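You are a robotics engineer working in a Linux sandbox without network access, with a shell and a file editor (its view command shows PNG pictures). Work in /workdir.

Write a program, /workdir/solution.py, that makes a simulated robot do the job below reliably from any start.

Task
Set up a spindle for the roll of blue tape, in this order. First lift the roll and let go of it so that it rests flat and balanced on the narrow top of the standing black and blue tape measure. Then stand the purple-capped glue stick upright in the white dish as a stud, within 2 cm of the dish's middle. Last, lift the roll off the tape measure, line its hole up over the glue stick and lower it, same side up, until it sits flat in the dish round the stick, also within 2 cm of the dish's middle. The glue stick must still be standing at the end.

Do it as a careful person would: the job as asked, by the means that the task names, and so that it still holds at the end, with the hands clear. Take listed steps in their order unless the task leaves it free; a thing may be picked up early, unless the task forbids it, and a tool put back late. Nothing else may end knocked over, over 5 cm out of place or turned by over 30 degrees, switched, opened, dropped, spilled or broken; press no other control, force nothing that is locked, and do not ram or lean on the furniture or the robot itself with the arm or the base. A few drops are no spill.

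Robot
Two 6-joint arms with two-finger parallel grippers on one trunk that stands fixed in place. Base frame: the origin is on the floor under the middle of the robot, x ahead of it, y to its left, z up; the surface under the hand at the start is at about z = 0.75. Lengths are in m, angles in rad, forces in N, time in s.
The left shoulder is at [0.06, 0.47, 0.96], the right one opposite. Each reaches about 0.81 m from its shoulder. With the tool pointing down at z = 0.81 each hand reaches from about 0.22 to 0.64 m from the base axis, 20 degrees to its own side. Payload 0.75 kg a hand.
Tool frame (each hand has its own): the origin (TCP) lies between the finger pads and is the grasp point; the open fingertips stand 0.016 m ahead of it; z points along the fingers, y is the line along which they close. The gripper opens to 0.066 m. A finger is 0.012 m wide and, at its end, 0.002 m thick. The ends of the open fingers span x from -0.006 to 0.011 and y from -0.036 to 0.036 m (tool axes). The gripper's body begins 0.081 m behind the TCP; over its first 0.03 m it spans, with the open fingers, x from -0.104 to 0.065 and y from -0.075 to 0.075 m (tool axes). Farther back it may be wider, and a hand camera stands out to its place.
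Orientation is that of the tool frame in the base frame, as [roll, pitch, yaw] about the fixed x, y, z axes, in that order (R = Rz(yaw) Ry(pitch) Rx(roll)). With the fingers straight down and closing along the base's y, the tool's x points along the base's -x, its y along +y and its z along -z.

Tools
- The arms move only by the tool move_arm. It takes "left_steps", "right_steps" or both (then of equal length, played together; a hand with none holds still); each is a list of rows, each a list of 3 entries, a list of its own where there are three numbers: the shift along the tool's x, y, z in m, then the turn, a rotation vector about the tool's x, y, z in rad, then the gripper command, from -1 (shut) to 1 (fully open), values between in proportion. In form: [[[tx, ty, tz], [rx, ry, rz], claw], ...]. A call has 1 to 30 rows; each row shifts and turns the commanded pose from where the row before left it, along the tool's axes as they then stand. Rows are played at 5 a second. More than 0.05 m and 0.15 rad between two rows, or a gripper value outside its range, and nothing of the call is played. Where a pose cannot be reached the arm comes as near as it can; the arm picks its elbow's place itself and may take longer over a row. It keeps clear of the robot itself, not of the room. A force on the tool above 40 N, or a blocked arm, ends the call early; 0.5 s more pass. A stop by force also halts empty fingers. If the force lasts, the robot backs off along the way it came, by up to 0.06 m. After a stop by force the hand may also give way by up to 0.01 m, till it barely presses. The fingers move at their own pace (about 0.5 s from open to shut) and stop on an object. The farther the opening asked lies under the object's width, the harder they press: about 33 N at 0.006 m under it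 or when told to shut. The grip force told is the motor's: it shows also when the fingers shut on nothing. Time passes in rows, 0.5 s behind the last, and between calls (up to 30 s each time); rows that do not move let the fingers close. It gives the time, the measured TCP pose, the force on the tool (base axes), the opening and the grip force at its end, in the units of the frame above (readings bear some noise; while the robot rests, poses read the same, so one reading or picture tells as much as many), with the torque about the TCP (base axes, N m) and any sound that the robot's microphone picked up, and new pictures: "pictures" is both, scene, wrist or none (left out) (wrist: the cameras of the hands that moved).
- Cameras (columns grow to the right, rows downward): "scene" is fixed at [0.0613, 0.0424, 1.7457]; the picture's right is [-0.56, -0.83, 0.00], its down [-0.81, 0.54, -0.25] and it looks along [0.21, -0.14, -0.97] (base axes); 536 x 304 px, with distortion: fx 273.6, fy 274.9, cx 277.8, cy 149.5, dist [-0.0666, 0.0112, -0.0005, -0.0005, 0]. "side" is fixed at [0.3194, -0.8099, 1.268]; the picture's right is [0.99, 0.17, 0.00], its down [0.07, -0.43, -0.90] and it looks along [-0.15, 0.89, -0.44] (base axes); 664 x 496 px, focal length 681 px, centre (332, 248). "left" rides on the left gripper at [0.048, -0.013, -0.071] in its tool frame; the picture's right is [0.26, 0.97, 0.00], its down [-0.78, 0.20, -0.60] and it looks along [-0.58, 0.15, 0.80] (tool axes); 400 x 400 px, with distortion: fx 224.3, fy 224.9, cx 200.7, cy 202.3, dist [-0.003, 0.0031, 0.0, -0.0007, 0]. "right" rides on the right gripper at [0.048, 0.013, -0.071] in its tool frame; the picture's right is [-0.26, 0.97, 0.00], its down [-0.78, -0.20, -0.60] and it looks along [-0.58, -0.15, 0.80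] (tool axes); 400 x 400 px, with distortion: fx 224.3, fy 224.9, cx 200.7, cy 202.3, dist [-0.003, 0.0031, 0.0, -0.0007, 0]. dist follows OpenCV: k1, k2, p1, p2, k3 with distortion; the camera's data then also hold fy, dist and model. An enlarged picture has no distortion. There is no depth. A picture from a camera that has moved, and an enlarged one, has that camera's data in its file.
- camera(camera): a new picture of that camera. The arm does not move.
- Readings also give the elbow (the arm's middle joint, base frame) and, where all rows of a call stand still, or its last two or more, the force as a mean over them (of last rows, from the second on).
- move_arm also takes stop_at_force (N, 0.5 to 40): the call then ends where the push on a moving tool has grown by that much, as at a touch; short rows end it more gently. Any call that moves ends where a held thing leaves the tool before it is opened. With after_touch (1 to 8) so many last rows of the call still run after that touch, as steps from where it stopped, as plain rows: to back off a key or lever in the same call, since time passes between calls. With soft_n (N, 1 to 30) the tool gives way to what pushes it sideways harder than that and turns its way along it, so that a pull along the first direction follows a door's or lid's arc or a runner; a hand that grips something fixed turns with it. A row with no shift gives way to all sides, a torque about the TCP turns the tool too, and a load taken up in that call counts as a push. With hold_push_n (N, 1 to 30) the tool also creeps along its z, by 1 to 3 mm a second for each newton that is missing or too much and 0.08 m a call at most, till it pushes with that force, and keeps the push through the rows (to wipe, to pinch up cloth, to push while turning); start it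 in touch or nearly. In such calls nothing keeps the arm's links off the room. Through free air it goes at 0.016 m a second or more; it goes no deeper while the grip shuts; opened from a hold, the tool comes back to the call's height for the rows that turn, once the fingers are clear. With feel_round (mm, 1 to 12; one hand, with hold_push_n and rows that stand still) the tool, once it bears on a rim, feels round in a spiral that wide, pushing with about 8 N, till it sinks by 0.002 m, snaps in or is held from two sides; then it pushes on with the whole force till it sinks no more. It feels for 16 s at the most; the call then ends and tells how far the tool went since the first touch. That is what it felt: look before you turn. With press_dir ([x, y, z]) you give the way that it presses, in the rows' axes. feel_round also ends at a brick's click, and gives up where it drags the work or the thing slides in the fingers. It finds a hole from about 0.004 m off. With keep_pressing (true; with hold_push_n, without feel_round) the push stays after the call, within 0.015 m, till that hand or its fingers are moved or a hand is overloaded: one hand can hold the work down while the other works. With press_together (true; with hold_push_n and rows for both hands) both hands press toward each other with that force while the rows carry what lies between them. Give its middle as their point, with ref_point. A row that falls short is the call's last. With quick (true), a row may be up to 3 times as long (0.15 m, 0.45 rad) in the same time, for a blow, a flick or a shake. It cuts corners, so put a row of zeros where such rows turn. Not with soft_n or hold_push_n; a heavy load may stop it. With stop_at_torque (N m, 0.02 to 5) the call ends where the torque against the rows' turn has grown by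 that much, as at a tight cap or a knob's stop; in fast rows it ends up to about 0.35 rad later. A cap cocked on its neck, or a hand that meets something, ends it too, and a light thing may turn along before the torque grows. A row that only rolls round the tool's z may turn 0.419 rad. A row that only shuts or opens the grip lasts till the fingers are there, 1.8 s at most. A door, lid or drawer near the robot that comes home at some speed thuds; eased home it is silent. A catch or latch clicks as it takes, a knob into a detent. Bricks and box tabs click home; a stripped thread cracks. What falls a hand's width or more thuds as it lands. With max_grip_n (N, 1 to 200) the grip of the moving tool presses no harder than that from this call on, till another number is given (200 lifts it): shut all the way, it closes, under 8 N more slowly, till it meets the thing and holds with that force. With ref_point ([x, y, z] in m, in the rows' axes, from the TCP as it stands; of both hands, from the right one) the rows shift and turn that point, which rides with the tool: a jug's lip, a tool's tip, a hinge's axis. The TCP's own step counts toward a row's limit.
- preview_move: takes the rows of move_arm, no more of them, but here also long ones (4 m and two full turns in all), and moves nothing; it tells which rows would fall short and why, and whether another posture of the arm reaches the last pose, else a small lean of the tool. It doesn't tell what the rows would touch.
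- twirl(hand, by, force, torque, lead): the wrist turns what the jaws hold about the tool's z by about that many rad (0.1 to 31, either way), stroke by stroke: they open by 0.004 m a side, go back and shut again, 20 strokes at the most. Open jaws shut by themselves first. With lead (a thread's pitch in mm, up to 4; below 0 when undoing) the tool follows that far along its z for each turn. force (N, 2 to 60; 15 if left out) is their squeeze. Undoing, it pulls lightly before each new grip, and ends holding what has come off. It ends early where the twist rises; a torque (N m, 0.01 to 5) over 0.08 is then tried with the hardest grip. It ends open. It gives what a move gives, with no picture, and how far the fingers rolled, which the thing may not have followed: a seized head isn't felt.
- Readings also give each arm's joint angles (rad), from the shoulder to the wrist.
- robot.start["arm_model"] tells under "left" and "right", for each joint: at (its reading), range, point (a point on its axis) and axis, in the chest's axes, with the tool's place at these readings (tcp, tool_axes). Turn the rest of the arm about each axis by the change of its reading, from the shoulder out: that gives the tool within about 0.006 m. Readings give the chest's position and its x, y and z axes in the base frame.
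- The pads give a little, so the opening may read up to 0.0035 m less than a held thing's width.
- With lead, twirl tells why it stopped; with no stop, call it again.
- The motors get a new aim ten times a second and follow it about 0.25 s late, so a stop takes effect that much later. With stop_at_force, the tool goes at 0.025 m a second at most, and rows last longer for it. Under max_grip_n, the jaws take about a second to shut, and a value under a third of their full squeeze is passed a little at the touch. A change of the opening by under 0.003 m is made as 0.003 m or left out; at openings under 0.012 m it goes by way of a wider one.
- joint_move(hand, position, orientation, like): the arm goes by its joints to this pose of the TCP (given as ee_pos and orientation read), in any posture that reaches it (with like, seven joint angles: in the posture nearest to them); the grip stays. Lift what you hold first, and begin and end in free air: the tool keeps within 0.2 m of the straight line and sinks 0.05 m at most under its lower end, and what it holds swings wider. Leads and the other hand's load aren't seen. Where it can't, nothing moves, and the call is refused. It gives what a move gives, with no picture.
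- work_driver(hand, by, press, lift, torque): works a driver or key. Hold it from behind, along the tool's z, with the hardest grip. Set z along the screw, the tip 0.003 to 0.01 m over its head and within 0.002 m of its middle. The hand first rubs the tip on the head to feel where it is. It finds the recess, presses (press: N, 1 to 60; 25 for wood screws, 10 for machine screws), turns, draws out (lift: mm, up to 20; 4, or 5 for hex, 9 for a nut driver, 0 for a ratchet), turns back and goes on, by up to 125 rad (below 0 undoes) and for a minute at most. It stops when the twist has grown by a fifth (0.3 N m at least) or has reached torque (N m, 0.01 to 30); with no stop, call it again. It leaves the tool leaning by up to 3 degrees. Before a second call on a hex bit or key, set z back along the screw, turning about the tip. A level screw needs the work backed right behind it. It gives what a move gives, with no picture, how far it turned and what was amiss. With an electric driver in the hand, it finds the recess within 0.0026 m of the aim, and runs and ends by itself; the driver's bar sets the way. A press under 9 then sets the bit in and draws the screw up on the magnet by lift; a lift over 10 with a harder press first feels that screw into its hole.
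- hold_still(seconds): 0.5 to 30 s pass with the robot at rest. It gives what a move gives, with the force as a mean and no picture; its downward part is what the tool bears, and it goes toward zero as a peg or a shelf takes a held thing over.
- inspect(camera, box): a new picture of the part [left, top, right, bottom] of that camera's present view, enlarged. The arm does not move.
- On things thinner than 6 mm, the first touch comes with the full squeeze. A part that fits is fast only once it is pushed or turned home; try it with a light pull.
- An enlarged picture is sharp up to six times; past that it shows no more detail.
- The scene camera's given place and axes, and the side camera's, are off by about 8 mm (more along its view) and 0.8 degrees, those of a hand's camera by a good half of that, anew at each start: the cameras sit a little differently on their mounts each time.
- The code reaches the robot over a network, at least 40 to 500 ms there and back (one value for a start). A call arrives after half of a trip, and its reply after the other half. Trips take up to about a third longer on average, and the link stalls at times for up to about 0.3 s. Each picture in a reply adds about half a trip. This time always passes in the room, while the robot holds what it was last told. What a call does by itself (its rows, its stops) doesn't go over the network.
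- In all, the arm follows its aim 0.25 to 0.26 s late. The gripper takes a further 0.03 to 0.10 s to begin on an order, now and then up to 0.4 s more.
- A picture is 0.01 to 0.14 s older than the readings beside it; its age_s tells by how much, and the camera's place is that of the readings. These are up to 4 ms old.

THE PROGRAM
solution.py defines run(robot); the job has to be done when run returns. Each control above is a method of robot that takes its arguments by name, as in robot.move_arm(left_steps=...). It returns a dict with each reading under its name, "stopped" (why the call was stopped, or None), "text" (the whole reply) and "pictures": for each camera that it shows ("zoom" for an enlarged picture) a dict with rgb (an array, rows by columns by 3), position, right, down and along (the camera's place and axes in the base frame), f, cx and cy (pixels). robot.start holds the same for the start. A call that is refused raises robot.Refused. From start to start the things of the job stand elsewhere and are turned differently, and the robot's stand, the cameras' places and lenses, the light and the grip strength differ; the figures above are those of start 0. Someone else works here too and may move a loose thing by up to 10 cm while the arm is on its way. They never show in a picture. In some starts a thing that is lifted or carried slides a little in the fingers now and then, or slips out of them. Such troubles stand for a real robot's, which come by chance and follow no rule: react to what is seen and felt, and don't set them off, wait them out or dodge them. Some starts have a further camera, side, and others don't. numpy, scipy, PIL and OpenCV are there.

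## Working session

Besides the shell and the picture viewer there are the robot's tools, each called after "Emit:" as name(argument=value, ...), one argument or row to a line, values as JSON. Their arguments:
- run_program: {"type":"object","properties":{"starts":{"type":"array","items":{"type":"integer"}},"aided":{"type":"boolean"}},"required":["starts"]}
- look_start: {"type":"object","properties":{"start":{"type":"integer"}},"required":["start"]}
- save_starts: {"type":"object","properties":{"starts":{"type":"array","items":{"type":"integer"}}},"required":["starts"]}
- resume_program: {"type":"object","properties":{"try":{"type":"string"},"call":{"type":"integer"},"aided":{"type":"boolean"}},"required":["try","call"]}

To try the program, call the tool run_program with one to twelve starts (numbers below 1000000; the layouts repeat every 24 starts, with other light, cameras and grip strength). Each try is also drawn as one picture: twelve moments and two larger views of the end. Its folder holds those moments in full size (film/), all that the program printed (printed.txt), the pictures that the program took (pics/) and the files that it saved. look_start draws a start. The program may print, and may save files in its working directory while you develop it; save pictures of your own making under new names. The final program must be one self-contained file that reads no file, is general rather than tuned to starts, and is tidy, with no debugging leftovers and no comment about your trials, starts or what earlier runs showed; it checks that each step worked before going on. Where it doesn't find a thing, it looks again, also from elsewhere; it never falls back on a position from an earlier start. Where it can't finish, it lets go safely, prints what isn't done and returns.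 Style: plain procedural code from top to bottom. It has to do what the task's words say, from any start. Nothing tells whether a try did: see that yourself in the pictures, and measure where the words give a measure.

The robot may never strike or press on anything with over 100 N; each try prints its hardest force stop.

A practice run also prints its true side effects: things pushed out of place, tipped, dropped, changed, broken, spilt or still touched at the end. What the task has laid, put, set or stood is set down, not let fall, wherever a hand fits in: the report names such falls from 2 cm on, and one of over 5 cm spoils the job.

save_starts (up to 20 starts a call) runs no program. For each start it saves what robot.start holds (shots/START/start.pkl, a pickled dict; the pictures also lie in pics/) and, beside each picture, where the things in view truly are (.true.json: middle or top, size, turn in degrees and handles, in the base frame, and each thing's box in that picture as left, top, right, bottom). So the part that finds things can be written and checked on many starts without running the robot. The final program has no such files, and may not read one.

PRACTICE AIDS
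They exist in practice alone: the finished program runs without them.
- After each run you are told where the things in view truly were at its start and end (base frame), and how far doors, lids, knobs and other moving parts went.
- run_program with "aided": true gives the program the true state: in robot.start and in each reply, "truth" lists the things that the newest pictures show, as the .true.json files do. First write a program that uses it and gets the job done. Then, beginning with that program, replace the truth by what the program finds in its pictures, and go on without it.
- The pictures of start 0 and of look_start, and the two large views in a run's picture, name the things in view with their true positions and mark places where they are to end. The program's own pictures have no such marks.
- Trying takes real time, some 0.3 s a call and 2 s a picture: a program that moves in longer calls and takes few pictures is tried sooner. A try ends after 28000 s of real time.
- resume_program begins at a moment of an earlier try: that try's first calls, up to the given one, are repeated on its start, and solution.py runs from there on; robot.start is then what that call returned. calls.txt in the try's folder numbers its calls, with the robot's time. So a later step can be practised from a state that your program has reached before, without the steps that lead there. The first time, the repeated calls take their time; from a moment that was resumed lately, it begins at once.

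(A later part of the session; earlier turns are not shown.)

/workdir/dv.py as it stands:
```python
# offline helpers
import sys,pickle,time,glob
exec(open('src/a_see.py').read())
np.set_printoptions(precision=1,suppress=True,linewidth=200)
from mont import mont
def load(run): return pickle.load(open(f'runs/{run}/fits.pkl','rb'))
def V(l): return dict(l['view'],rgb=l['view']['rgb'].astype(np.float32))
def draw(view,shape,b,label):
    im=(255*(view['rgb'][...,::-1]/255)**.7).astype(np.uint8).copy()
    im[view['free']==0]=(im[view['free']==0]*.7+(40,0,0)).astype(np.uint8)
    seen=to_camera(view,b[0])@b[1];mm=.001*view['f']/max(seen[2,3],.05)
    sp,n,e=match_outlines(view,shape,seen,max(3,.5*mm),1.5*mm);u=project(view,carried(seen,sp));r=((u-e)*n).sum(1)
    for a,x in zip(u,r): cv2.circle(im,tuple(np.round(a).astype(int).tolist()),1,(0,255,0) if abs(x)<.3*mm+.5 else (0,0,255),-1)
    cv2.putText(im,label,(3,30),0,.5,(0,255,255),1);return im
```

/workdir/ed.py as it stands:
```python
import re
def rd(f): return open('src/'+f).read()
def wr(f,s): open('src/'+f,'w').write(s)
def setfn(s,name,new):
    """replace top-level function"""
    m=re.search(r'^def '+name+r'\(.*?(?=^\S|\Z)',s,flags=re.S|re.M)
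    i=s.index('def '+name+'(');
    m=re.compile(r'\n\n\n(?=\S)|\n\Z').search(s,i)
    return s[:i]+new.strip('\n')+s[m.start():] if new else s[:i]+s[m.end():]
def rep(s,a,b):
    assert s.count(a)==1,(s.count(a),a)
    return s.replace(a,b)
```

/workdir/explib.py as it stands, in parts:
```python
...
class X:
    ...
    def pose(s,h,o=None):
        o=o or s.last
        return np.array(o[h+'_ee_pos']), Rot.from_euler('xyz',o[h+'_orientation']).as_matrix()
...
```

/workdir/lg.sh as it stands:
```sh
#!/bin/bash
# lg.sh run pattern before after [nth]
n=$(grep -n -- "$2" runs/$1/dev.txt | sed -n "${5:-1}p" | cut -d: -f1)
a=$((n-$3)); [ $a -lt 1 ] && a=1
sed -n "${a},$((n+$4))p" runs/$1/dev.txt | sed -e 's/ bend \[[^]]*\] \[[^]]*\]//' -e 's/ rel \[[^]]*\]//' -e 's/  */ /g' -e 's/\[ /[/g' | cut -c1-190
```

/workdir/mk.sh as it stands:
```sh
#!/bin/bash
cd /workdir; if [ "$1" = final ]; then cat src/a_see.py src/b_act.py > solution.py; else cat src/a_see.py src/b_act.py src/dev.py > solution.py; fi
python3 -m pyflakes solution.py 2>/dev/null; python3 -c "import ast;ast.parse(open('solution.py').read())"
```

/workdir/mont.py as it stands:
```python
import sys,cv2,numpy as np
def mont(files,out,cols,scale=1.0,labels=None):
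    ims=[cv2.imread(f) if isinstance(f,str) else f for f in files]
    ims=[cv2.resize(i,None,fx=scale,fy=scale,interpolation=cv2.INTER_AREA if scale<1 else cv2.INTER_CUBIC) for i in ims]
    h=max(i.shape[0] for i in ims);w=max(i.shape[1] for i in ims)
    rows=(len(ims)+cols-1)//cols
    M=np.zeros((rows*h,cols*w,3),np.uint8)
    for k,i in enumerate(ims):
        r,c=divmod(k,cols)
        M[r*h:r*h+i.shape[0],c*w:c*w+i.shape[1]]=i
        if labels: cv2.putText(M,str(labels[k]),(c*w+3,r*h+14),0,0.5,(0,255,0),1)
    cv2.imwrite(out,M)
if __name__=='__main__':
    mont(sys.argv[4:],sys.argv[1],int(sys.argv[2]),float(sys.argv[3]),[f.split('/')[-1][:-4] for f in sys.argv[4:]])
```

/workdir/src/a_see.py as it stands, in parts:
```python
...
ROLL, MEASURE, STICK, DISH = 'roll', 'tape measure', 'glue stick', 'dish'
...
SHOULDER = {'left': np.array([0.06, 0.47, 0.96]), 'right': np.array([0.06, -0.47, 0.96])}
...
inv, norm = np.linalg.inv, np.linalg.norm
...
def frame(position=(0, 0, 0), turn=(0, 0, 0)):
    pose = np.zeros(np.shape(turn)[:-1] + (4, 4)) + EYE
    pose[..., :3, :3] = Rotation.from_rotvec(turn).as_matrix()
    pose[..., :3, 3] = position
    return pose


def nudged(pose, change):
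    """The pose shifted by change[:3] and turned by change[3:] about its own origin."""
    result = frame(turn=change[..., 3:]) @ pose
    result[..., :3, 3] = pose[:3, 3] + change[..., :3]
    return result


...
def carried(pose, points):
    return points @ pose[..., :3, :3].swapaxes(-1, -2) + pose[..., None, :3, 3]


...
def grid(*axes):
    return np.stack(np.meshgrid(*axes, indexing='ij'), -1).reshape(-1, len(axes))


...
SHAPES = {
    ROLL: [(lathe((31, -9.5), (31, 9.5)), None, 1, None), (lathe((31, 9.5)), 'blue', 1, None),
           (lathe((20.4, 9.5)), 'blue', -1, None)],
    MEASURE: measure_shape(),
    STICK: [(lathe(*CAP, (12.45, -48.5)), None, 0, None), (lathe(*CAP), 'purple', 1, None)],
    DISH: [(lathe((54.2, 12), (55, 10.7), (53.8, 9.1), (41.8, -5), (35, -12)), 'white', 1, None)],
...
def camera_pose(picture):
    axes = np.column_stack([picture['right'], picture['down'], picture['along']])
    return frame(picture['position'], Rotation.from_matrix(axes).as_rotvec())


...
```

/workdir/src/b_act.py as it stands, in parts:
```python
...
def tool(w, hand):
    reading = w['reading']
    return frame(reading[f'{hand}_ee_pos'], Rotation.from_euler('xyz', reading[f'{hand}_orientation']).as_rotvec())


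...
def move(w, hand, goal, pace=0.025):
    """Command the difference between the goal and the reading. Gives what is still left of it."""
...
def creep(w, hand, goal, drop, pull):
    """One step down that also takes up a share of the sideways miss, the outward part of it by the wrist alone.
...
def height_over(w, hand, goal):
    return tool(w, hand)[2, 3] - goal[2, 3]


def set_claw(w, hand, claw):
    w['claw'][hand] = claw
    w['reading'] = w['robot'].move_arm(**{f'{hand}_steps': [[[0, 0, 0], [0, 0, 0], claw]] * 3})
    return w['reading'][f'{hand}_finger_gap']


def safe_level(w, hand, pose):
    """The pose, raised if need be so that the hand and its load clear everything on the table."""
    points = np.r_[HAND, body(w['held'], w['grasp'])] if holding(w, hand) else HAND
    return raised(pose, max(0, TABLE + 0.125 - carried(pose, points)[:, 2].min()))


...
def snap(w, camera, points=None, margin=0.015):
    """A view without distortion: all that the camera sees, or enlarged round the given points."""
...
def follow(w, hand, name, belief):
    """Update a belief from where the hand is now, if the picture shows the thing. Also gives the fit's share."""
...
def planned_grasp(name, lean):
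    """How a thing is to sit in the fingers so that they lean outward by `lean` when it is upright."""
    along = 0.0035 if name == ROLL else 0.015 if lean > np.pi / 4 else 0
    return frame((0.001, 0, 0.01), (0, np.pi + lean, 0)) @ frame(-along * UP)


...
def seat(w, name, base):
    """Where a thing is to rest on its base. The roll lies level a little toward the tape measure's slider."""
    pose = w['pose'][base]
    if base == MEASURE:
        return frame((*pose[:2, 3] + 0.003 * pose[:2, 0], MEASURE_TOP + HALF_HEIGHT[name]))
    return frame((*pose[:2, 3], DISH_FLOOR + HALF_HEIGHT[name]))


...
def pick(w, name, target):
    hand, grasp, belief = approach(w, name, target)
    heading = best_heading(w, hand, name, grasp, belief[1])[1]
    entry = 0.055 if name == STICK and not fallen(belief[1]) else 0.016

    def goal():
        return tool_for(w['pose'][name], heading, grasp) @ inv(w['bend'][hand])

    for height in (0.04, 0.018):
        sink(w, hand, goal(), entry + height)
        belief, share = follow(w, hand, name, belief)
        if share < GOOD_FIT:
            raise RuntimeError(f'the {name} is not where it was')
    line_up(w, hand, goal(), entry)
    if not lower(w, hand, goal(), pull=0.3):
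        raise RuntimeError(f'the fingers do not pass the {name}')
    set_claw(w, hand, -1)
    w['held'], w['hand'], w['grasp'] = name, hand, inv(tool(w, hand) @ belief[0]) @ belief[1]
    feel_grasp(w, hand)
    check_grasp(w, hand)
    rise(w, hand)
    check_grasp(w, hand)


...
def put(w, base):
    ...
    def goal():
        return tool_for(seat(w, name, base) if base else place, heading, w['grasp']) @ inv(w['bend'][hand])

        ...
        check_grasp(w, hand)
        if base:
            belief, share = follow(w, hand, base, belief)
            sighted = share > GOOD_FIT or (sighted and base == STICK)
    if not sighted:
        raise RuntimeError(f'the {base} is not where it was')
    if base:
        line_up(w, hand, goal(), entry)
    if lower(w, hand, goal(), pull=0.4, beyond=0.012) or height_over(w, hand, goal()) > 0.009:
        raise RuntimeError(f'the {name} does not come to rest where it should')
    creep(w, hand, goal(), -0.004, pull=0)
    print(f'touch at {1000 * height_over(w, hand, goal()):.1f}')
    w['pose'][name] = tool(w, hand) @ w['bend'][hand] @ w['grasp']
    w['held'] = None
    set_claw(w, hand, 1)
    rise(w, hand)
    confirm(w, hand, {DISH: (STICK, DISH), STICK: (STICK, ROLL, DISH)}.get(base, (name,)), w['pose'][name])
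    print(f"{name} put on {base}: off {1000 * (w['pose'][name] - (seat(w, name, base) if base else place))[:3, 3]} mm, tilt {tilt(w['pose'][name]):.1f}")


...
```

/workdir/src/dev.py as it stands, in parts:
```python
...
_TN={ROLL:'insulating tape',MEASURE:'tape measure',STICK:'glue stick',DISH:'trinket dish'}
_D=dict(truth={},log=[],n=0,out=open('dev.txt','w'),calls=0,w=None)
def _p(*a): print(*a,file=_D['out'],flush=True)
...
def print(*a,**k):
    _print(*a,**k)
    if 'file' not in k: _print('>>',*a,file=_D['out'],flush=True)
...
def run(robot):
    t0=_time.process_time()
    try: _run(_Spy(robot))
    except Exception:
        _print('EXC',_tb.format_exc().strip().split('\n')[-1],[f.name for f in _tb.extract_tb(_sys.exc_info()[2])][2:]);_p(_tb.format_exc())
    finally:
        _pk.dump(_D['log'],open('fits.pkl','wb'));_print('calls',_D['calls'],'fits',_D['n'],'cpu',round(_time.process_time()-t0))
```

View /workdir/v/a.png

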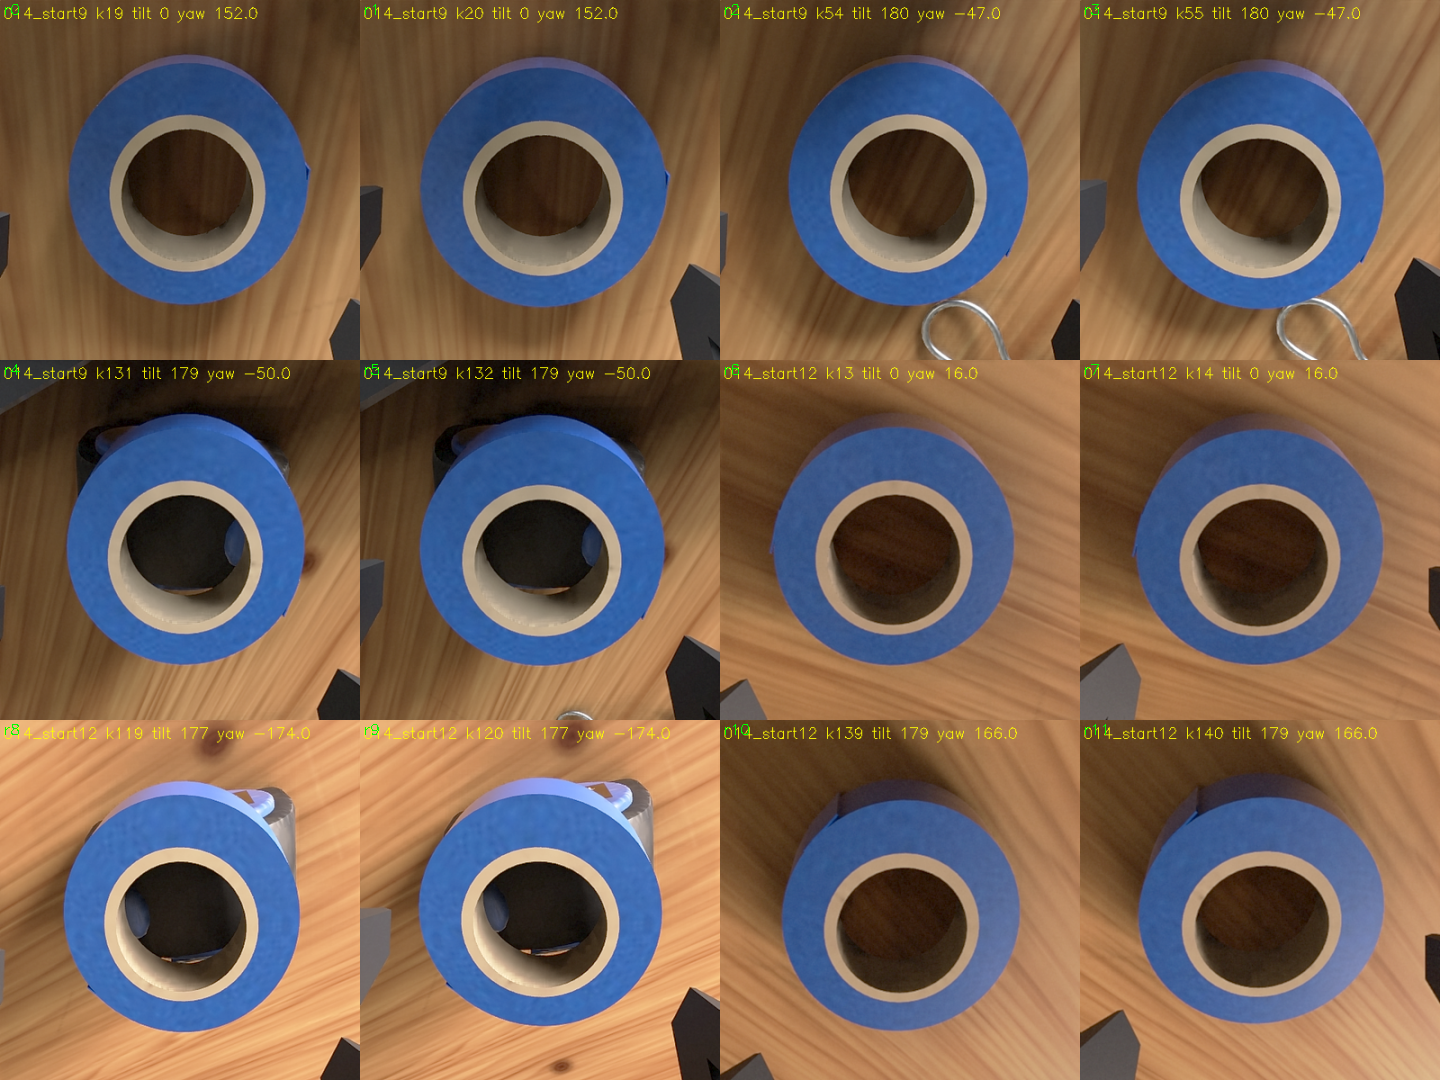

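```bash
cd /workdir && cp src/b_act.py src/b_act.v2 && python3 - <<'E'
exec(open('ed.py').read())
s=rd('b_act.py')
s=rep(s,"    along = 0.0035 if name == ROLL else 0.015 if lean > np.pi / 4 else 0\n","    along = 0.015 if lean > np.pi / 4 else 0\n")
s=setfn(s,'lower','''
def lower(w, hand, goal, height, pull):
    """Creep down to this height over the goal, in ever shorter steps. False if the hand meets something before."""
    aim = height_over(w, hand, goal)
    while (now := height_over(w, hand, goal)) > height + 0.0007:
        drop = min(now - height, 0.012 if now > 0.018 else 0.0035 if abs(now) > 0.005 else 0.002)
        aim -= drop
        if aim < now - 0.045 or not creep(w, hand, goal, drop, pull):
            return False
    return True
''')
s=rep(s,"    if not lower(w, hand, goal(), pull=0.3):\n","    if not lower(w, hand, goal(), 0, pull=0.3) and height_over(w, hand, goal()) > 0.004:\n")
s=rep(s,'''    if lower(w, hand, goal(), pull=0.4, beyond=0.012) or height_over(w, hand, goal()) > 0.009:
        raise RuntimeError(f'the {name} does not come to rest where it should')
    creep(w, hand, goal(), -0.004, pull=0)
''','''    if base in (MEASURE, DISH) and lower(w, hand, goal(), 0.005, pull=0.7):
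        belief = follow(w, hand, base, belief)[0]
    touched = not lower(w, hand, goal(), -0.001 if base else -0.012, pull=0.6)
    if not (base or touched) or height_over(w, hand, goal()) > 0.009:
        raise RuntimeError(f'the {name} does not come to rest where it should')
    if touched:
        creep(w, hand, goal(), -0.004, pull=0)
''')
s=rep(s,"print(f'touch at {1000","print(f'touch {touched} at {1000")
s=rep(s,"0.003 * pose[:2, 0]","0.0017 * pose[:2, 0]")
wr('b_act.py',s)
d=rd('dev.py')
d=rep(d,"    return r\n_run=run","""    if _WATCH and w['held'] and who.startswith(('lower','put')):
        v=snap(w,hand);t=_D['truth'].get(_TN[w['held']]);e=(tool(w,hand)@w['bend'][hand]@w['grasp'])[:3,3]
        _D.setdefault('watch',[]).append(dict(view=dict(v,rgb=v['rgb'].astype(np.uint8)),bend=w['bend'][hand],grasp=w['grasp'],pose=dict(w['pose']),truth=dict(_D['truth']),call=_D['calls'],held=w['held'],height=T[2,3]-goal[2,3]))
        _p('      W',w['held'],'est',e*1e3,' '.join(n[:4]+str(np.array(_D['truth'][_TN[n]]['centre'])*1e3)+str(_D['truth'][_TN[n]].get('tilt')) for n in SHAPES if _TN[n] in _D['truth'] and _D['truth'][_TN[n]]['call']==_D['calls']))
    return r
_WATCH=True
_run=run""")
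d=rep(d,"_pk.dump(_D['log'],open('fits.pkl','wb'));","_pk.dump(_D['log'],open('fits.pkl','wb'));_pk.dump(_D.get('watch',[]),open('watch.pkl','wb'));")
wr('dev.py',d)
E
./mk.sh
```

```text
(no output)
```

Emit:
run_program(
  starts=[14,9,10,16],
  aided=true,
)

```text
start 14: the program ran to its end; ended at 763 s after 733 calls; force stops 0; side effects: none; picture: runs/018_start14/film.png
truly, at the start (base frame, m): insulating tape middle [0.311, 0.009, 0.759], turned 74.0 degrees; tape measure middle [0.433, 0.076, 0.783], turned -65.0 degrees; glue stick middle [0.425, -0.353, 0.798], turned -145.0 degrees; trinket dish middle [0.299, -0.238, 0.762], turned -50.0 degrees; scale hook middle [0.531, -0.033, 0.757], turned to -0.1 degrees (shut -100.0, open 100.0); spool of fishing line middle [0.365, -0.541, 0.76], turned -90.0 degrees; battery lid middle [0.6, -0.034, 0.778], turned to -0.0 degrees (shut 0.0, open 120.0); scale power button middle [0.649, -0.017, 0.78], slid to -0.0 (shut 0.0, open 0.002); scale zero button middle [0.648, -0.035, 0.78], slid to -0.0 (shut 0.0, open 0.002); scale unit button middle [0.648, -0.052, 0.78], slid to -0.0 (shut 0.0, open 0.002); fish scale middle [0.655, -0.035, 0.764], turned -91.0 degrees; shad lure middle [0.634, 0.181, 0.757], turned -99.0 degrees; small link pack middle [0.667, 0.116, 0.754], turned -77.0 degrees; link pack lid middle [0.703, 0.121, 0.76], turned to -0.0 degrees (shut 0.0, open 170.0)
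truly, at the end (base frame, m): insulating tape middle [0.297, -0.236, 0.767], turned 25.0 degrees; tape measure middle [0.43, 0.076, 0.783], turned -65.0 degrees; glue stick middle [0.299, -0.237, 0.806], turned -135.0 degrees; trinket dish middle [0.299, -0.238, 0.762], turned -50.0 degrees; spool of fishing line middle [0.365, -0.541, 0.76], turned -90.0 degrees; charging cord middle [0.61, 0.515, 0.755]
truly, parts that move: scale hook turns from -100 (shut) to 100 (open) degrees: -0.1 at the start, -0.1 to -0.1 on the way, -0.1 at the end; battery lid turns from 0 (shut) to 120 (open) degrees: -0 at the start, -0 to -0 on the way, -0 at the end; scale power button slides from 0 (shut) to 2 (open) mm: -0 at the start, -0 to -0 on the way, -0 at the end; scale zero button slides from 0 (shut) to 2 (open) mm: -0 at the start, -0 to -0 on the way, -0 at the end; scale unit button slides from 0 (shut) to 2 (open) mm: -0 at the start, -0 to -0 on the way, -0 at the end; link pack lid turns from 0 (shut) to 170 (open) degrees: -0 at the start, -0 to -0 on the way, -0 at the end; scale ring turns from -100 (shut) to 100 (open) degrees: 15.1 at the start, 15.1 to 15.1 on the way, 15.1 at the end; load stem slides from -1 (shut) to 6 (open) mm: -0 at the start, -0 to -0 on the way, -0 at the end
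roll by left cost 0.42 lean 10
Setback: the roll is not where it was.
roll by left cost 1.57 lean 25
touch False at -1.6
roll put on tape measure: off [-3.7  2.5 -3.6] mm, tilt 5.8
glue stick by right cost 0.00 lean 0
touch True at 1.6
glue stick put on dish: off [-1.3 -0.8  1.6] mm, tilt 0.7
roll by left cost 0.24 lean 5
touch True at 1.5
roll put on None: off [-1.7 -0.1  1.6] mm, tilt 1.4
DEMOTED 2 0
roll by left cost 0.63 lean 10
touch False at -0.7
roll put on tape measure: off [-1.8 -0.3 -1.8] mm, tilt 1.7
glue stick by right cost 0.00 lean 0
Setback: the dish is not where it was.
Setback: the dish is not where it was.
touch True at 1.6
glue stick put on dish: off [-1.3  0.   1.5] mm, tilt 0.8
roll by left cost 0.55 lean 5
touch True at 0.5
roll put on None: off [-1.9 -1.3  0.3] mm, tilt 0.7
roll by right cost 0.00 lean 0
touch True at 4.8
roll put on glue stick: off [-2.3  0.4  0.8] mm, tilt 0.1
The spindle is set up.
calls 733 fits 320 cpu 29

start 9: the program ran to its end; ended at 288 s after 363 calls; force stops 0; side effects: none; picture: runs/018_start9/film.png
truly, at the start (base frame, m): insulating tape middle [0.276, 0.187, 0.759], turned 152.0 degrees; tape measure middle [0.224, 0.345, 0.783], turned 62.0 degrees; glue stick middle [0.444, -0.096, 0.798], turned 5.0 degrees; trinket dish middle [0.293, -0.012, 0.762], turned -55.0 degrees; battery lid catch middle [0.413, 0.344, 0.778], turned to -0.0 degrees (shut 0.0, open 30.0); battery lid middle [0.413, 0.365, 0.778], turned to -0.0 degrees (shut 0.0, open 120.0); load stem middle [0.39, 0.342, 0.764], slid to -0.0 (shut -0.001, open 0.006); scale unit button middle [0.46, 0.386, 0.78], slid to -0.0 (shut 0.0, open 0.002); scale ring middle [0.383, 0.335, 0.764], turned to 15.1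 degrees (shut -100.0, open 100.0); scale zero button middle [0.448, 0.398, 0.78], slid to -0.0 (shut 0.0, open 0.002); scale power button middle [0.436, 0.411, 0.78], slid to -0.0 (shut 0.0, open 0.002); scale hook middle [0.363, 0.316, 0.757], turned to -0.1 degrees (shut -100.0, open 100.0); fish scale middle [0.452, 0.403, 0.764], turned -46.0 degrees; computer mouse middle [0.601, 0.357, 0.771], turned -35.0 degrees; scroll wheel middle [0.615, 0.377, 0.774], turned to 0.0 degrees (shut 0.0, open 360.0); mouse pad middle [0.604, 0.329, 0.751], turned -45.0 degrees
truly, at the end (base frame, m): insulating tape middle [0.294, -0.013, 0.767], turned -56.0 degrees; tape measure middle [0.224, 0.345, 0.783], turned 62.0 degrees; glue stick middle [0.294, -0.01, 0.806], turned 22.0 degrees; trinket dish middle [0.294, -0.012, 0.762], turned -55.0 degrees; treble hook middle [0.291, 0.498, 0.757], turned -140.0 degrees; shad lure middle [0.285, 0.541, 0.757], turned -54.0 degrees; treble hook middle [0.25, 0.528, 0.757], turned -145.0 degrees; link pack lid middle [0.376, 0.547, 0.76], turned to -0.0 degrees (shut 0.0, open 170.0); small link pack middle [0.355, 0.518, 0.754], turned -32.0 degrees; scale power button middle [0.436, 0.411, 0.78], slid to -0.0 (shut 0.0, open 0.002); battery lid middle [0.413, 0.365, 0.778], turned to -0.0 degrees (shut 0.0, open 120.0); scale zero button middle [0.448, 0.398, 0.78], slid to -0.0 (shut 0.0, open 0.002); perch lure middle [0.286, 0.663, 0.757], turned -36.0 degrees; battery lid catch middle [0.413, 0.344, 0.778], turned to -0.0 degrees (shut 0.0, open 30.0); scale unit button middle [0.46, 0.386, 0.78], slid to -0.0 (shut 0.0, open 0.002); fish scale middle [0.452, 0.403, 0.764], turned -46.0 degrees
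truly, parts that move: battery lid catch turns from 0 (shut) to 30 (open) degrees: -0 at the start, -0 to -0 on the way, -0 at the end; battery lid turns from 0 (shut) to 120 (open) degrees: -0 at the start, -0 to -0 on the way, -0 at the end; load stem slides from -1 (shut) to 6 (open) mm: -0 at the start, -0 to -0 on the way, -0 at the end; scale unit button slides from 0 (shut) to 2 (open) mm: -0 at the start, -0 to -0 on the way, -0 at the end; scale ring turns from -100 (shut) to 100 (open) degrees: 15.1 at the start, 15.1 to 15.1 on the way, 15.1 at the end; scale zero button slides from 0 (shut) to 2 (open) mm: -0 at the start, -0 to -0 on the way, -0 at the end; scale power button slides from 0 (shut) to 2 (open) mm: -0 at the start, -0 to -0 on the way, -0 at the end; scale hook turns from -100 (shut) to 100 (open) degrees: -0.1 at the start, -0.1 to -0.1 on the way, -0.1 at the end
roll by left cost 0.00 lean 0
Setback: the roll is not where it was.
roll by left cost 1.92 lean 10
Setback: the left arm does not get where it should.
touch False at -0.8
roll put on tape measure: off [-4.5 -1.7 -1.7] mm, tilt 4.5
glue stick by right cost 0.23 lean 5
touch True at 1.4
glue stick put on dish: off [-0.7  2.2  1.4] mm, tilt 1.4
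roll by left cost 0.84 lean 0
touch True at 4.6
roll put on glue stick: off [-0.9 -2.2  0.9] mm, tilt 0.4
The spindle is set up.
calls 363 fits 186 cpu 18

start 10: the program ran to its end; ended at 257 s after 292 calls; force stops 0; side effects: none; picture: runs/018_start10/film.png
truly, at the start (base frame, m): insulating tape middle [0.27, -0.075, 0.759], turned -50.0 degrees; tape measure middle [0.302, 0.084, 0.783], turned -166.0 degrees; glue stick middle [0.455, -0.507, 0.798], turned 176.0 degrees; trinket dish middle [0.306, -0.301, 0.762], turned -13.0 degrees; scale hook middle [0.531, -0.033, 0.757], turned to -0.1 degrees (shut -100.0, open 100.0); scale ring middle [0.557, -0.034, 0.764], turned to 15.1 degrees (shut -100.0, open 100.0); load stem middle [0.568, -0.034, 0.764], slid to -0.0 (shut -0.001, open 0.006); spool of fishing line middle [0.365, -0.565, 0.76], turned -90.0 degrees; battery lid middle [0.6, -0.034, 0.778], turned to -0.0 degrees (shut 0.0, open 120.0); scale unit button middle [0.648, -0.052, 0.78], slid to -0.0 (shut 0.0, open 0.002); scale zero button middle [0.648, -0.035, 0.78], slid to -0.0 (shut 0.0, open 0.002); scale power button middle [0.649, -0.017, 0.78], slid to -0.0 (shut 0.0, open 0.002); fish scale middle [0.655, -0.035, 0.764], turned -91.0 degrees
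truly, at the end (base frame, m): insulating tape middle [0.308, -0.304, 0.767], turned -68.0 degrees; tape measure middle [0.302, 0.084, 0.783], turned -166.0 degrees; glue stick middle [0.308, -0.305, 0.806], turned -142.0 degrees; trinket dish middle [0.307, -0.304, 0.762], turned -15.0 degrees; spool of fishing line middle [0.365, -0.565, 0.76], turned -90.0 degrees; charging cord middle [0.61, 0.515, 0.755]
truly, parts that move: scale hook turns from -100 (shut) to 100 (open) degrees: -0.1 at the start, -0.1 to -0.1 on the way, -0.1 at the end; scale ring turns from -100 (shut) to 100 (open) degrees: 15.1 at the start, 15.1 to 15.1 on the way, 15.1 at the end; load stem slides from -1 (shut) to 6 (open) mm: -0 at the start, -0 to -0 on the way, -0 at the end; battery lid turns from 0 (shut) to 120 (open) degrees: -0 at the start, -0 to -0 on the way, -0 at the end; scale unit button slides from 0 (shut) to 2 (open) mm: -0 at the start, -0 to -0 on the way, -0 at the end; scale zero button slides from 0 (shut) to 2 (open) mm: -0 at the start, -0 to -0 on the way, -0 at the end; scale power button slides from 0 (shut) to 2 (open) mm: -0 at the start, -0 to -0 on the way, -0 at the end; link pack lid turns from 0 (shut) to 170 (open) degrees: -0 at the start, -0 to -0 on the way, -0 at the end
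roll by left cost 1.05 lean 20
touch False at -0.9
roll put on tape measure: off [-2.3  0.8 -1.6] mm, tilt 2.3
glue stick by right cost 0.00 lean 0
touch True at 0.1
glue stick put on dish: off [-2.  -0.9 -0.6] mm, tilt 0.6
roll by right cost 1.39 lean 20
touch True at 5.2
roll put on glue stick: off [-0.1  0.9  1.5] mm, tilt 1.1
The spindle is set up.
calls 292 fits 113 cpu 10

start 16: the program ran to its end; ended at 840 s after 1064 calls; force stops 0; side effects: glue stick tipped; picture: runs/018_start16/film.png
truly, at the start (base frame, m): insulating tape middle [0.351, 0.13, 0.759], turned 96.0 degrees; tape measure middle [0.45, 0.144, 0.783], turned 173.0 degrees; glue stick middle [0.462, -0.123, 0.798], turned -177.0 degrees; trinket dish middle [0.458, -0.039, 0.762], turned -3.0 degrees; shad lure middle [0.634, 0.181, 0.757], turned -99.0 degrees; scale hook middle [0.531, -0.033, 0.757], turned to -0.1 degrees (shut -100.0, open 100.0); battery lid middle [0.6, -0.035, 0.778], turned to -0.0 degrees (shut 0.0, open 120.0); small link pack middle [0.667, 0.115, 0.754], turned -77.0 degrees; scale power button middle [0.648, -0.018, 0.78], slid to -0.0 (shut 0.0, open 0.002); link pack lid middle [0.703, 0.121, 0.76], turned to -0.0 degrees (shut 0.0, open 170.0); scale zero button middle [0.648, -0.035, 0.78], slid to -0.0 (shut 0.0, open 0.002); scale unit button middle [0.648, -0.053, 0.78], slid to -0.0 (shut 0.0, open 0.002); perch lure middle [0.721, 0.266, 0.757], turned -81.0 degrees; fish scale middle [0.655, -0.035, 0.764], turned -91.0 degrees; earphone lead middle [0.692, 0.376, 0.751]
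truly, at the end (base frame, m): insulating tape middle [0.445, 0.146, 0.826], turned 87.0 degrees; tape measure middle [0.449, 0.145, 0.783], turned 173.0 degrees; glue stick middle [0.317, -0.243, 0.763], turned 44.0 degrees; trinket dish middle [0.467, 0.002, 0.762], turned -4.0 degrees; spool of fishing line middle [0.427, -0.41, 0.76], turned -90.0 degrees; laptop charger middle [0.275, 0.79, 0.8], turned -90.0 degrees; charging cord middle [0.61, 0.515, 0.755]
truly, parts that move: scale hook turns from -100 (shut) to 100 (open) degrees: -0.1 at the start, -0.1 to -0.1 on the way, -0.1 at the end; battery lid turns from 0 (shut) to 120 (open) degrees: -0 at the start, -0 to -0 on the way, -0 at the end; scale power button slides from 0 (shut) to 2 (open) mm: -0 at the start, -0 to -0 on the way, -0 at the end; link pack lid turns from 0 (shut) to 170 (open) degrees: -0 at the start, -0 to -0 on the way, -0 at the end; scale zero button slides from 0 (shut) to 2 (open) mm: -0 at the start, -0 to -0 on the way, -0 at the end; scale unit button slides from 0 (shut) to 2 (open) mm: -0 at the start, -0 to -0 on the way, -0 at the end; load stem slides from -1 (shut) to 6 (open) mm: -0 at the start, -0 to -0 on the way, -0 at the end; link pack catch turns from 0 (shut) to 30 (open) degrees: -0 at the start, -0 to -0 on the way, -0 at the end
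roll by left cost 0.52 lean 0
touch False at -1.9
roll put on tape measure: off [-0.6 -0.2 -1.8] mm, tilt 0.7
glue stick by right cost 1.05 lean 20
touch True at 0.8
glue stick put on dish: off [0.8 1.7 0.7] mm, tilt 1.1
roll by left cost 1.62 lean 25
touch False at -0.3
Setback: the glue stick is not where it should be.
DEMOTED 2 0
roll by left cost 1.28 lean 25
touch False at -0.7
roll put on tape measure: off [-0.5  0.8 -1.5] mm, tilt 1.8
glue stick by right cost 3.92 lean 60
touch True at 7.2
glue stick put on None: off [-1.2 -1.2  6.1] mm, tilt 2.4
glue stick by right cost 1.22 lean 25
touch True at 0.3
glue stick put on dish: off [-0.2  1.7  0.2] mm, tilt 1.0
roll by left cost 1.25 lean 25
touch False at -0.3
Setback: the glue stick is not where it should be.
Setback: the glue stick is not to be found.
Setback: the glue stick is not to be found.
Setback: the glue stick is not to be found.
Setback: the glue stick is not to be found.
DEMOTED 2 0
roll by left cost 1.49 lean 25
touch False at -0.6
roll put on tape measure: off [-0.6  0.9 -1.8] mm, tilt 0.8
Not done: putting the glue stick on the dish.
Not done: putting the roll on the glue stick.
calls 1064 fits 833 cpu 74
```

```bash
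cd /workdir && ./lg.sh 018_start16 "Setback: the glue stick is not where it should be" 62 0 | cut -c1-170
```

```text
 fit93 c256 follow glue stick q=0.94 pose [461.1 -35.3 806. ] tilt 0.0 d [0.2 0.1 0.1] T[256] [460. -36. 806.] tilt 0 yaw 172.0
c257 t219 sink l at [461. -33.6 895.9] err [1. -0.2 2.1] rot [-0.1 -0.1 0.1] gap 60.2 F [4.8 -0.6 5.5]
 fit94 c258 check_grasp roll q=0.89 pose [0.1 0.1 10. ] tilt 155.0 d [0. 0. -0.] T[258] [460. -36. 889.] tilt 1 yaw 46.0
 fit95 c259 follow glue stick q=0.93 pose [461.1 -35.3 806. ] tilt 0.0 d [-0. -0.2 0.1] T[259] [460. -36. 806.] tilt 0 yaw 172.0
c260 t220 sink l at [460.2 -33. 884. ] err [-0.1 -0.2 0.3] rot [-0.1 0.2 -0.2] gap 60.2 F [5. -0.1 6.2]
 fit96 c261 check_grasp roll q=0.89 pose [0.1 0.1 10. ] tilt 155.0 d [-0. 0. 0.] T[261] [460. -36. 877.] tilt 0 yaw 46.0
 fit97 c262 follow glue stick q=0.91 pose [461.1 -35.4 806. ] tilt 0.0 d [-0.1 0.1 0.1] T[262] [460. -36. 806.] tilt 0 yaw 172.0
c263 t222 lower short -0.7 l at [460.7 -33.3 871.3] err [0.3 -0.2 96.6] rot [0.1 -0.1 -0.1] gap 60.2 F [6.1 0.5 5. ]
 W roll est [461.2 -35.8 863.6] roll[460. -36. 864.]1 tape[449. 145. 783.]1 glue[460. -36. 806.]0 dish[458. -39. 762.]0
c265 t223 lower short 0.3 l at [460.6 -33.5 859.6] err [0.4 -0.4 84.9] rot [0.1 -0.1 -0.1] gap 60.2 F [5.7 -0.1 6. ]
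 W roll est [461.1 -36. 851.9] roll[460. -36. 852.]1 tape[449. 145. 783.]1 glue[460. -36. 806.]0 dish[458. -39. 762.]0
c267 t225 lower short 1.0 l at [460.1 -32.8 848.6] err [-0.5 -0.3 73.9] rot [0.1 -0.1 -0.2] gap 60.2 F [5.6 -0.1 5.3]
 W roll est [460.6 -35.3 840.9] roll[460. -36. 842.]1 tape[449. 145. 783.]1 glue[460. -36. 806.]0 dish[458. -39. 762.]0
c269 t226 lower short -0.9 l at [460.7 -33.6 835.7] err [0.5 -0.4 61. ] rot [0.1 -0.1 -0.2] gap 60.2 F [3.4 1.6 4.1]
 W roll est [461.2 -36.1 828. ] roll[460. -36. 828.]1 tape[449. 145. 783.]1 glue[460. -36. 806.]0 dish[458. -39. 762.]0
c271 t227 lower short -0.1 l at [460.4 -33.5 823.6] err [0.3 -0.5 48.9] rot [0.1 -0.2 -0.2] gap 60.2 F [4.5 -0.3 5.6]
 W roll est [460.9 -36. 815.9] roll[460. -36. 817.]1 tape[449. 145. 783.]1 glue[460. -36. 806.]0 dish[458. -39. 762.]0
c273 t229 lower short -1.0 l at [460.3 -32.9 810.6] err [-0.2 -0.2 35.9] rot [0.1 -0.1 -0.1] gap 60.2 F [3. 0.6 4.5]
 W roll est [460.8 -35.4 802.9] roll[460. -36. 803.]1 tape[449. 145. 783.]1 glue[460. -36. 806.]0 dish[458. -39. 762.]0
c275 t230 lower short -0.1 l at [460.6 -33.1 798.5] err [0.1 -0.1 23.8] rot [0.1 -0.1 -0.2] gap 60.2 F [2.4 -0. 4.4]
 W roll est [461.1 -35.6 790.8] roll[460. -36. 792.]1 tape[449. 145. 783.]1 glue[460. -36. 806.]0 dish[458. -39. 762.]0
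c277 t232 lower short 0.5 l at [459.5 -32. 787. ] err [-1.4 -0.3 12.3] rot [0.1 0.1 -0.3] gap 60.2 F [-1.9 0.5 5.2]
 W roll est [460. -34.5 779.3] roll[459. -35. 779.]1 tape[449. 145. 783.]1 glue[460. -36. 806.]0 dish[458. -39. 762.]0
c279 t232 lower short -1.9 l at [459. -30.9 781.6] err [-2.6 -0. 6.9] rot [0. 0.4 -0.3] gap 60.2 F [-13.2 0.6 5.2]
 W roll est [459.4 -33.3 773.9] roll[459. -34. 774.]0 tape[449. 145. 783.]1 glue[460. -36. 806.]0 dish[458. -39. 762.]0
c281 t234 lower short -0.6 l at [460. -32.7 777.5] err [-0.6 -0.3 2.8] rot [0.1 -0.1 -0.2] gap 60.2 F [-13.8 -0.3 4.3]
 W roll est [460.5 -35.2 769.8] roll[460. -36. 770.]1 tape[449. 145. 783.]1 glue[460. -36. 806.]0 dish[458. -39. 762.]0
c283 t234 lower short 1.6 l at [460.1 -33.1 777.1] err [-0.2 -0.5 2.4] rot [0. -0.2 -0.2] gap 60.2 F [-22.1 -0. 7.2]
 W roll est [460.6 -35.6 769.4] roll[460. -36. 770.]1 tape[449. 145. 783.]1 glue[460. -36. 807.]0 dish[458. -39. 762.]0
c285 t235 lower short 1.4 l at [460.3 -33.8 776.5] err [0.5 -0.8 1.8] rot [0.1 -0.5 -0.2] gap 60.2 F [-20.7 -0.3 7.7]
 W roll est [460.8 -36.3 768.8] roll[460. -37. 770.]1 tape[449. 145. 783.]1 glue[461. -35. 807.]1 dish[458. -39. 762.]1
c287 t236 lower short 1.6 l at [460.6 -34.3 776.1] err [1. -0.9 1.4] rot [-0. -0.5 -0.2] gap 60.2 F [-21.5 -1.3 9. ]
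 W roll est [461.1 -36.8 768.4] roll[460. -37. 768.]0 tape[449. 145. 783.]1 glue[460. -36. 807.]1 dish[458. -38. 762.]0
c289 t237 lower short 0.4 l at [460.7 -34.5 774.5] err [1.3 -0.9 -0.2] rot [-0. -0.5 -0.2] gap 60.2 F [-23.1 -0.4 9. ]
 W roll est [461.2 -37. 766.8] roll[461. -38. 767.]0 tape[449. 145. 783.]1 glue[461. -35. 806.]0 dish[458. -38. 762.]0
c291 t238 lower short 0.8 l at [461.1 -35. 774.5] err [1.9 -0.9 -0.2] rot [-0. -0.6 -0.2] gap 60.2 F [-24.4 -0.4 7.1]
 W roll est [461.6 -37.5 766.8] roll[461. -38. 768.]0 tape[449. 145. 783.]1 glue[461. -35. 806.]0 dish[459. -38. 762.]0
c293 t239 lower short 0.8 l at [461.1 -34.9 774.5] err [1.8 -0.9 -0.2] rot [-0.2 -0.6 -0.3] gap 60.2 F [-10.5 0. 6.6]
 W roll est [461.6 -37.4 766.8] roll[461. -38. 767.]0 tape[449. 145. 783.]1 glue[461. -35. 806.]0 dish[459. -38. 762.]0
c295 t240 lower short 0.7 l at [461.2 -34.9 774.4] err [1.9 -0.8 -0.3] rot [-0.2 -0.7 -0.4] gap 60.2 F [19.3 -1.6 8.6]
 W roll est [461.7 -37.5 766.7] roll[461. -38. 767.]0 tape[449. 145. 783.]1 glue[461. -35. 806.]0 dish[459. -38. 762.]0
>> touch False at -0.3
c298 t243 rise l at [460.9 -34. 773.8] err [-0.2 0. -4.1] rot [-0. -0. 0.] gap 64.5 F [9.6 0. 3.9]
c299 t244 rise l at [460.2 -33.4 773.7] err [-1.1 -0.1 -4.1] rot [0. 0.3 0. ] gap 64.5 F [1.2 -1.4 1.4]
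c300 t244 rise l at [459.3 -31.7 773.7] err [-3. 0.2 -4. ] rot [0. 1. 0.1] gap 64.5 F [-1.2 -0.7 1.3]
c301 t245 rise l at [460.7 -31.9 773.6] err [-2. 1.2 -4.1] rot [0.1 0.7 -0.1] gap 64.5 F [14.3 -0.2 0. ]
c302 t246 rise l at [461.3 -32.4 774. ] err [-1.2 1.4 -3.6] rot [-0.2 0.5 -0.1] gap 64.5 F [14.5 -0.9 -2.2]
c303 t247 rise l at [462.8 -31. 774. ] err [-1.4 3.4 -4. ] rot [0.3 0.4 0.5] gap 64.5 F [5.5 1.1 -3. ]
c304 t248 rise l at [460.8 -33.3 773.6] err [-0.8 0.4 -4.4] rot [0. 0.2 0.2] gap 64.5 F [11.3 0.4 -6.6]
c305 t249 rise l at [460.1 -33.3 773.6] err [-1.3 -0.1 -4. ] rot [0. 0.4 0. ] gap 64.5 F [10.2 1.1 -7.1]
c306 t250 rise l at [459.1 -33.6 773.6] err [-1.7 -1.1 -4. ] rot [0.1 0.5 -0.3] gap 64.5 F [24.2 0.3 -9.2]
c307 t250 rise l at [459.2 -34.4 774.3] err [-1. -1.5 -3.3] rot [-0.2 0.2 -0.3] gap 64.5 F [31.6 1.2 -10.8]
c308 t251 rise l at [460.3 -34.5 777.6] err [-0.2 -0.7 -0.7] rot [-0.1 0. 0.1] gap 64.5 F [20.5 -0.1 -10.4]
c309 t252 rise l at [460.2 -34.1 779.8] err [-0.6 -0.6 -1.8] rot [0. 0.1 0.1] gap 64.5 F [11.4 -0.8 -11.4]
c310 t253 rise l at [459.9 -33.3 782.9] err [-1.4 -0.3 -2.8] rot [0.1 0.5 0.1] gap 64.5 F [-0.8 -0.2 -10.8]
c311 t254 rise l at [460.9 -33.9 792.2] err [-0.3 0.1 0.3] rot [0.1 0.1 -0.5] gap 64.5 F [11.2 -0.1 -11.4]
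c312 t255 rise l at [462.3 -34.9 812.6] err [1.4 0.6 2.1] rot [0.1 -0.4 0. ] gap 64.5 F [10.7 0.6 -9.7]
c313 t256 rise l at [460.6 -33.3 830.1] err [-1. 0.2 -2.5] rot [0. 0.2 0.1] gap 64.5 F [0.1 -1.1 -11. ]
c314 t257 rise l at [460.9 -33.7 849.7] err [-0.5 0.2 -0.4] rot [0. 0.2 0.2] gap 64.5 F [-0.2 -0.7 -11. ]
c315 t258 rise l at [460.9 -34.3 871.9] err [0. -0.1 2.2] rot [0. -0.2 -0.1] gap 64.5 F [8.7 -0.3 -9.1]
c316 t260 rise l at [460.1 -34.1 890.1] err [-0.6 -0.6 -1.8] rot [-0.2 0. -0.2] gap 64.5 F [-0. -1.1 -10. ]
 fit98 c317 confirm glue stick q=0.23 pose [455.6 -27. 802.7] tilt 4.5 d [12.7 1.5 -2. ] T[317] [460. -33. 923.] tilt 0 yaw 171.0
>> Setback: the glue stick is not where it should be.
```

```bash
cd /workdir && cat > src/probe.py <<'E'

import pickle
def run(robot):
    w = dict(robot=robot, reading=robot.start, claw=dict(left=1,right=1), bend={}, pose={}, held=None, friction=[6.0], done=0)
    w['given mount'] = {hand: inv(tool(w, hand)) @ camera_pose(robot.start['pictures'][hand]) for hand in SHOULDER}
    w['mount'] = dict(w['given mount'])
    out=[]
    def shot(tag):
        T=tool(w,'right')
        v=snap(w,'side',carried(T,grid((-.06,.06),(-.07,.07),(-.09,.0))),0.0)
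        out.append(dict(v,rgb=v['rgb'].astype(np.uint8),T=T,gap=w['reading']['right_finger_gap'],tag=tag))
    down=frame((0.38,-0.42,1.05),(0,np.pi,0))
    for tag,turn in (('a',(0,0,0)),('b',(0,0,1.4)),('c',(-1.2,0,0))):
        goal=nudged(down,np.r_[0,0,0,turn])
        if tag=='c': goal=frame((0.38,-0.45,1.12),(-1.7,0,0))@frame(turn=(0,np.pi,0))
        for _ in range(3): move(w,'right',goal)
        for c in (1,.8,-1):
            set_claw(w,'right',c);shot(tag)
        print(tag,tool(w,'right'))
    pickle.dump(out,open('g.pkl','wb'))
E
cat src/a_see.py src/b_act.py src/probe.py > solution.py
```

```text
(no output)
```

Emit:
run_program(
  starts=[0],
  aided=true,
)

```text
start 0: the program ran to its end; ended at 31 s after 27 calls; force stops 0; side effects: none; picture: runs/019_start0/film.png
truly, at the start (base frame, m): insulating tape middle [0.335, 0.004, 0.759], turned -46.0 degrees; tape measure middle [0.316, 0.229, 0.783], turned -155.0 degrees; glue stick middle [0.28, -0.277, 0.798], turned 60.0 degrees; trinket dish middle [0.346, -0.149, 0.762], turned -112.0 degrees; spool of fishing line middle [0.365, -0.361, 0.76], turned -90.0 degrees; scale hook middle [0.531, -0.083, 0.757], turned to -0.1 degrees (shut -100.0, open 100.0); scale ring middle [0.557, -0.084, 0.764], turned to 15.1 degrees (shut -100.0, open 100.0); load stem middle [0.568, -0.084, 0.764], slid to -0.0 (shut -0.001, open 0.006); treble hook middle [0.608, 0.096, 0.757], turned 175.0 degrees; battery lid middle [0.6, -0.085, 0.778], turned to -0.0 degrees (shut 0.0, open 120.0); shad lure middle [0.634, 0.131, 0.757], turned -99.0 degrees; scale power button middle [0.648, -0.068, 0.78], slid to -0.0 (shut 0.0, open 0.002); fish scale middle [0.655, -0.085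, 0.764], turned -91.0 degrees; small link pack middle [0.667, 0.065, 0.754], turned -77.0 degrees; mouse pad middle [0.709, -0.245, 0.751], turned -91.0 degrees; link pack lid middle [0.703, 0.071, 0.76], turned to -0.0 degrees (shut 0.0, open 170.0)
truly, at the end (base frame, m): insulating tape middle [0.335, 0.004, 0.759], turned -46.0 degrees; tape measure middle [0.316, 0.229, 0.783], turned -155.0 degrees; glue stick middle [0.28, -0.277, 0.798], turned 60.0 degrees; trinket dish middle [0.346, -0.149, 0.762], turned -112.0 degrees; scale hook middle [0.531, -0.083, 0.757], turned to -0.1 degrees (shut -100.0, open 100.0); scale ring middle [0.557, -0.084, 0.764], turned to 15.1 degrees (shut -100.0, open 100.0); load stem middle [0.568, -0.084, 0.764], slid to -0.0 (shut -0.001, open 0.006); treble hook middle [0.608, 0.096, 0.757], turned 175.0 degrees; battery lid middle [0.6, -0.085, 0.778], turned to -0.0 degrees (shut 0.0, open 120.0); treble hook middle [0.6, 0.146, 0.757], turned 170.0 degrees; spool of fishing line middle [0.365, -0.361, 0.76], turned -90.0 degrees; split ring middle [0.622, 0.095, 0.756], turned 175.0 degrees; split ring middle [0.615, 0.144, 0.756], turned 170.0 degrees; shad lure middle [0.634, 0.131, 0.757], turned -99.0 degrees; scale power button middle [0.648, -0.068, 0.78], slid to -0.0 (shut 0.0, open 0.002); fish scale middle [0.655, -0.085, 0.764], turned -91.0 degrees
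truly, parts that move: scale hook turns from -100 (shut) to 100 (open) degrees: -0.1 at the start, -0.1 to -0.1 on the way, -0.1 at the end; scale ring turns from -100 (shut) to 100 (open) degrees: 15.1 at the start, 15.1 to 15.1 on the way, 15.1 at the end; load stem slides from -1 (shut) to 6 (open) mm: -0 at the start, -0 to -0 on the way, -0 at the end; battery lid turns from 0 (shut) to 120 (open) degrees: -0 at the start, -0 to -0 on the way, -0 at the end; scale power button slides from 0 (shut) to 2 (open) mm: -0 at the start, -0 to -0 on the way, -0 at the end; link pack lid turns from 0 (shut) to 170 (open) degrees: -0 at the start, -0 to -0 on the way, -0 at the end; battery lid catch turns from 0 (shut) to 30 (open) degrees: -0 at the start, -0 to -0 on the way, -0 at the end
a [[-0.99998623  0.00160061  0.00499743  0.3789    ]
 [ 0.00159263  0.99999745 -0.00160061 -0.4214    ]
 [-0.00499998 -0.00159263 -0.99998623  1.0503    ]
 [ 0.          0.          0.          1.        ]]
b [[-0.16839711 -0.98570724  0.00486384  0.3793    ]
 [-0.98571721  0.16840473  0.00119803 -0.4202    ]
 [-0.002      -0.00459263 -0.99998745  1.0534    ]
 [ 0.          0.          0.          1.        ]]
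c [[-0.99999155  0.00151434 -0.0038228   0.3802    ]
 [ 0.00359264 -0.13042999 -0.99145101 -0.4496    ]
 [-0.002      -0.99145637  0.13042345  1.1197    ]
 [ 0.          0.          0.          1.        ]]
```

```bash
cd /workdir && python3 - <<'E'
exec(open('dv.py').read())
G=pickle.load(open('runs/019_start0/g.pkl','rb'));ims=[]
for g in G:
    im=(255*(g['rgb'][...,::-1]/255)**.4).astype(np.uint8).copy()
    f=f'v/r{len(ims)}.png';cv2.imwrite(f,im);ims.append(f)
import subprocess;subprocess.run(['python3','mont.py','v/a.png','3','0.8']+ims)
E
```

```text
(no output)
```

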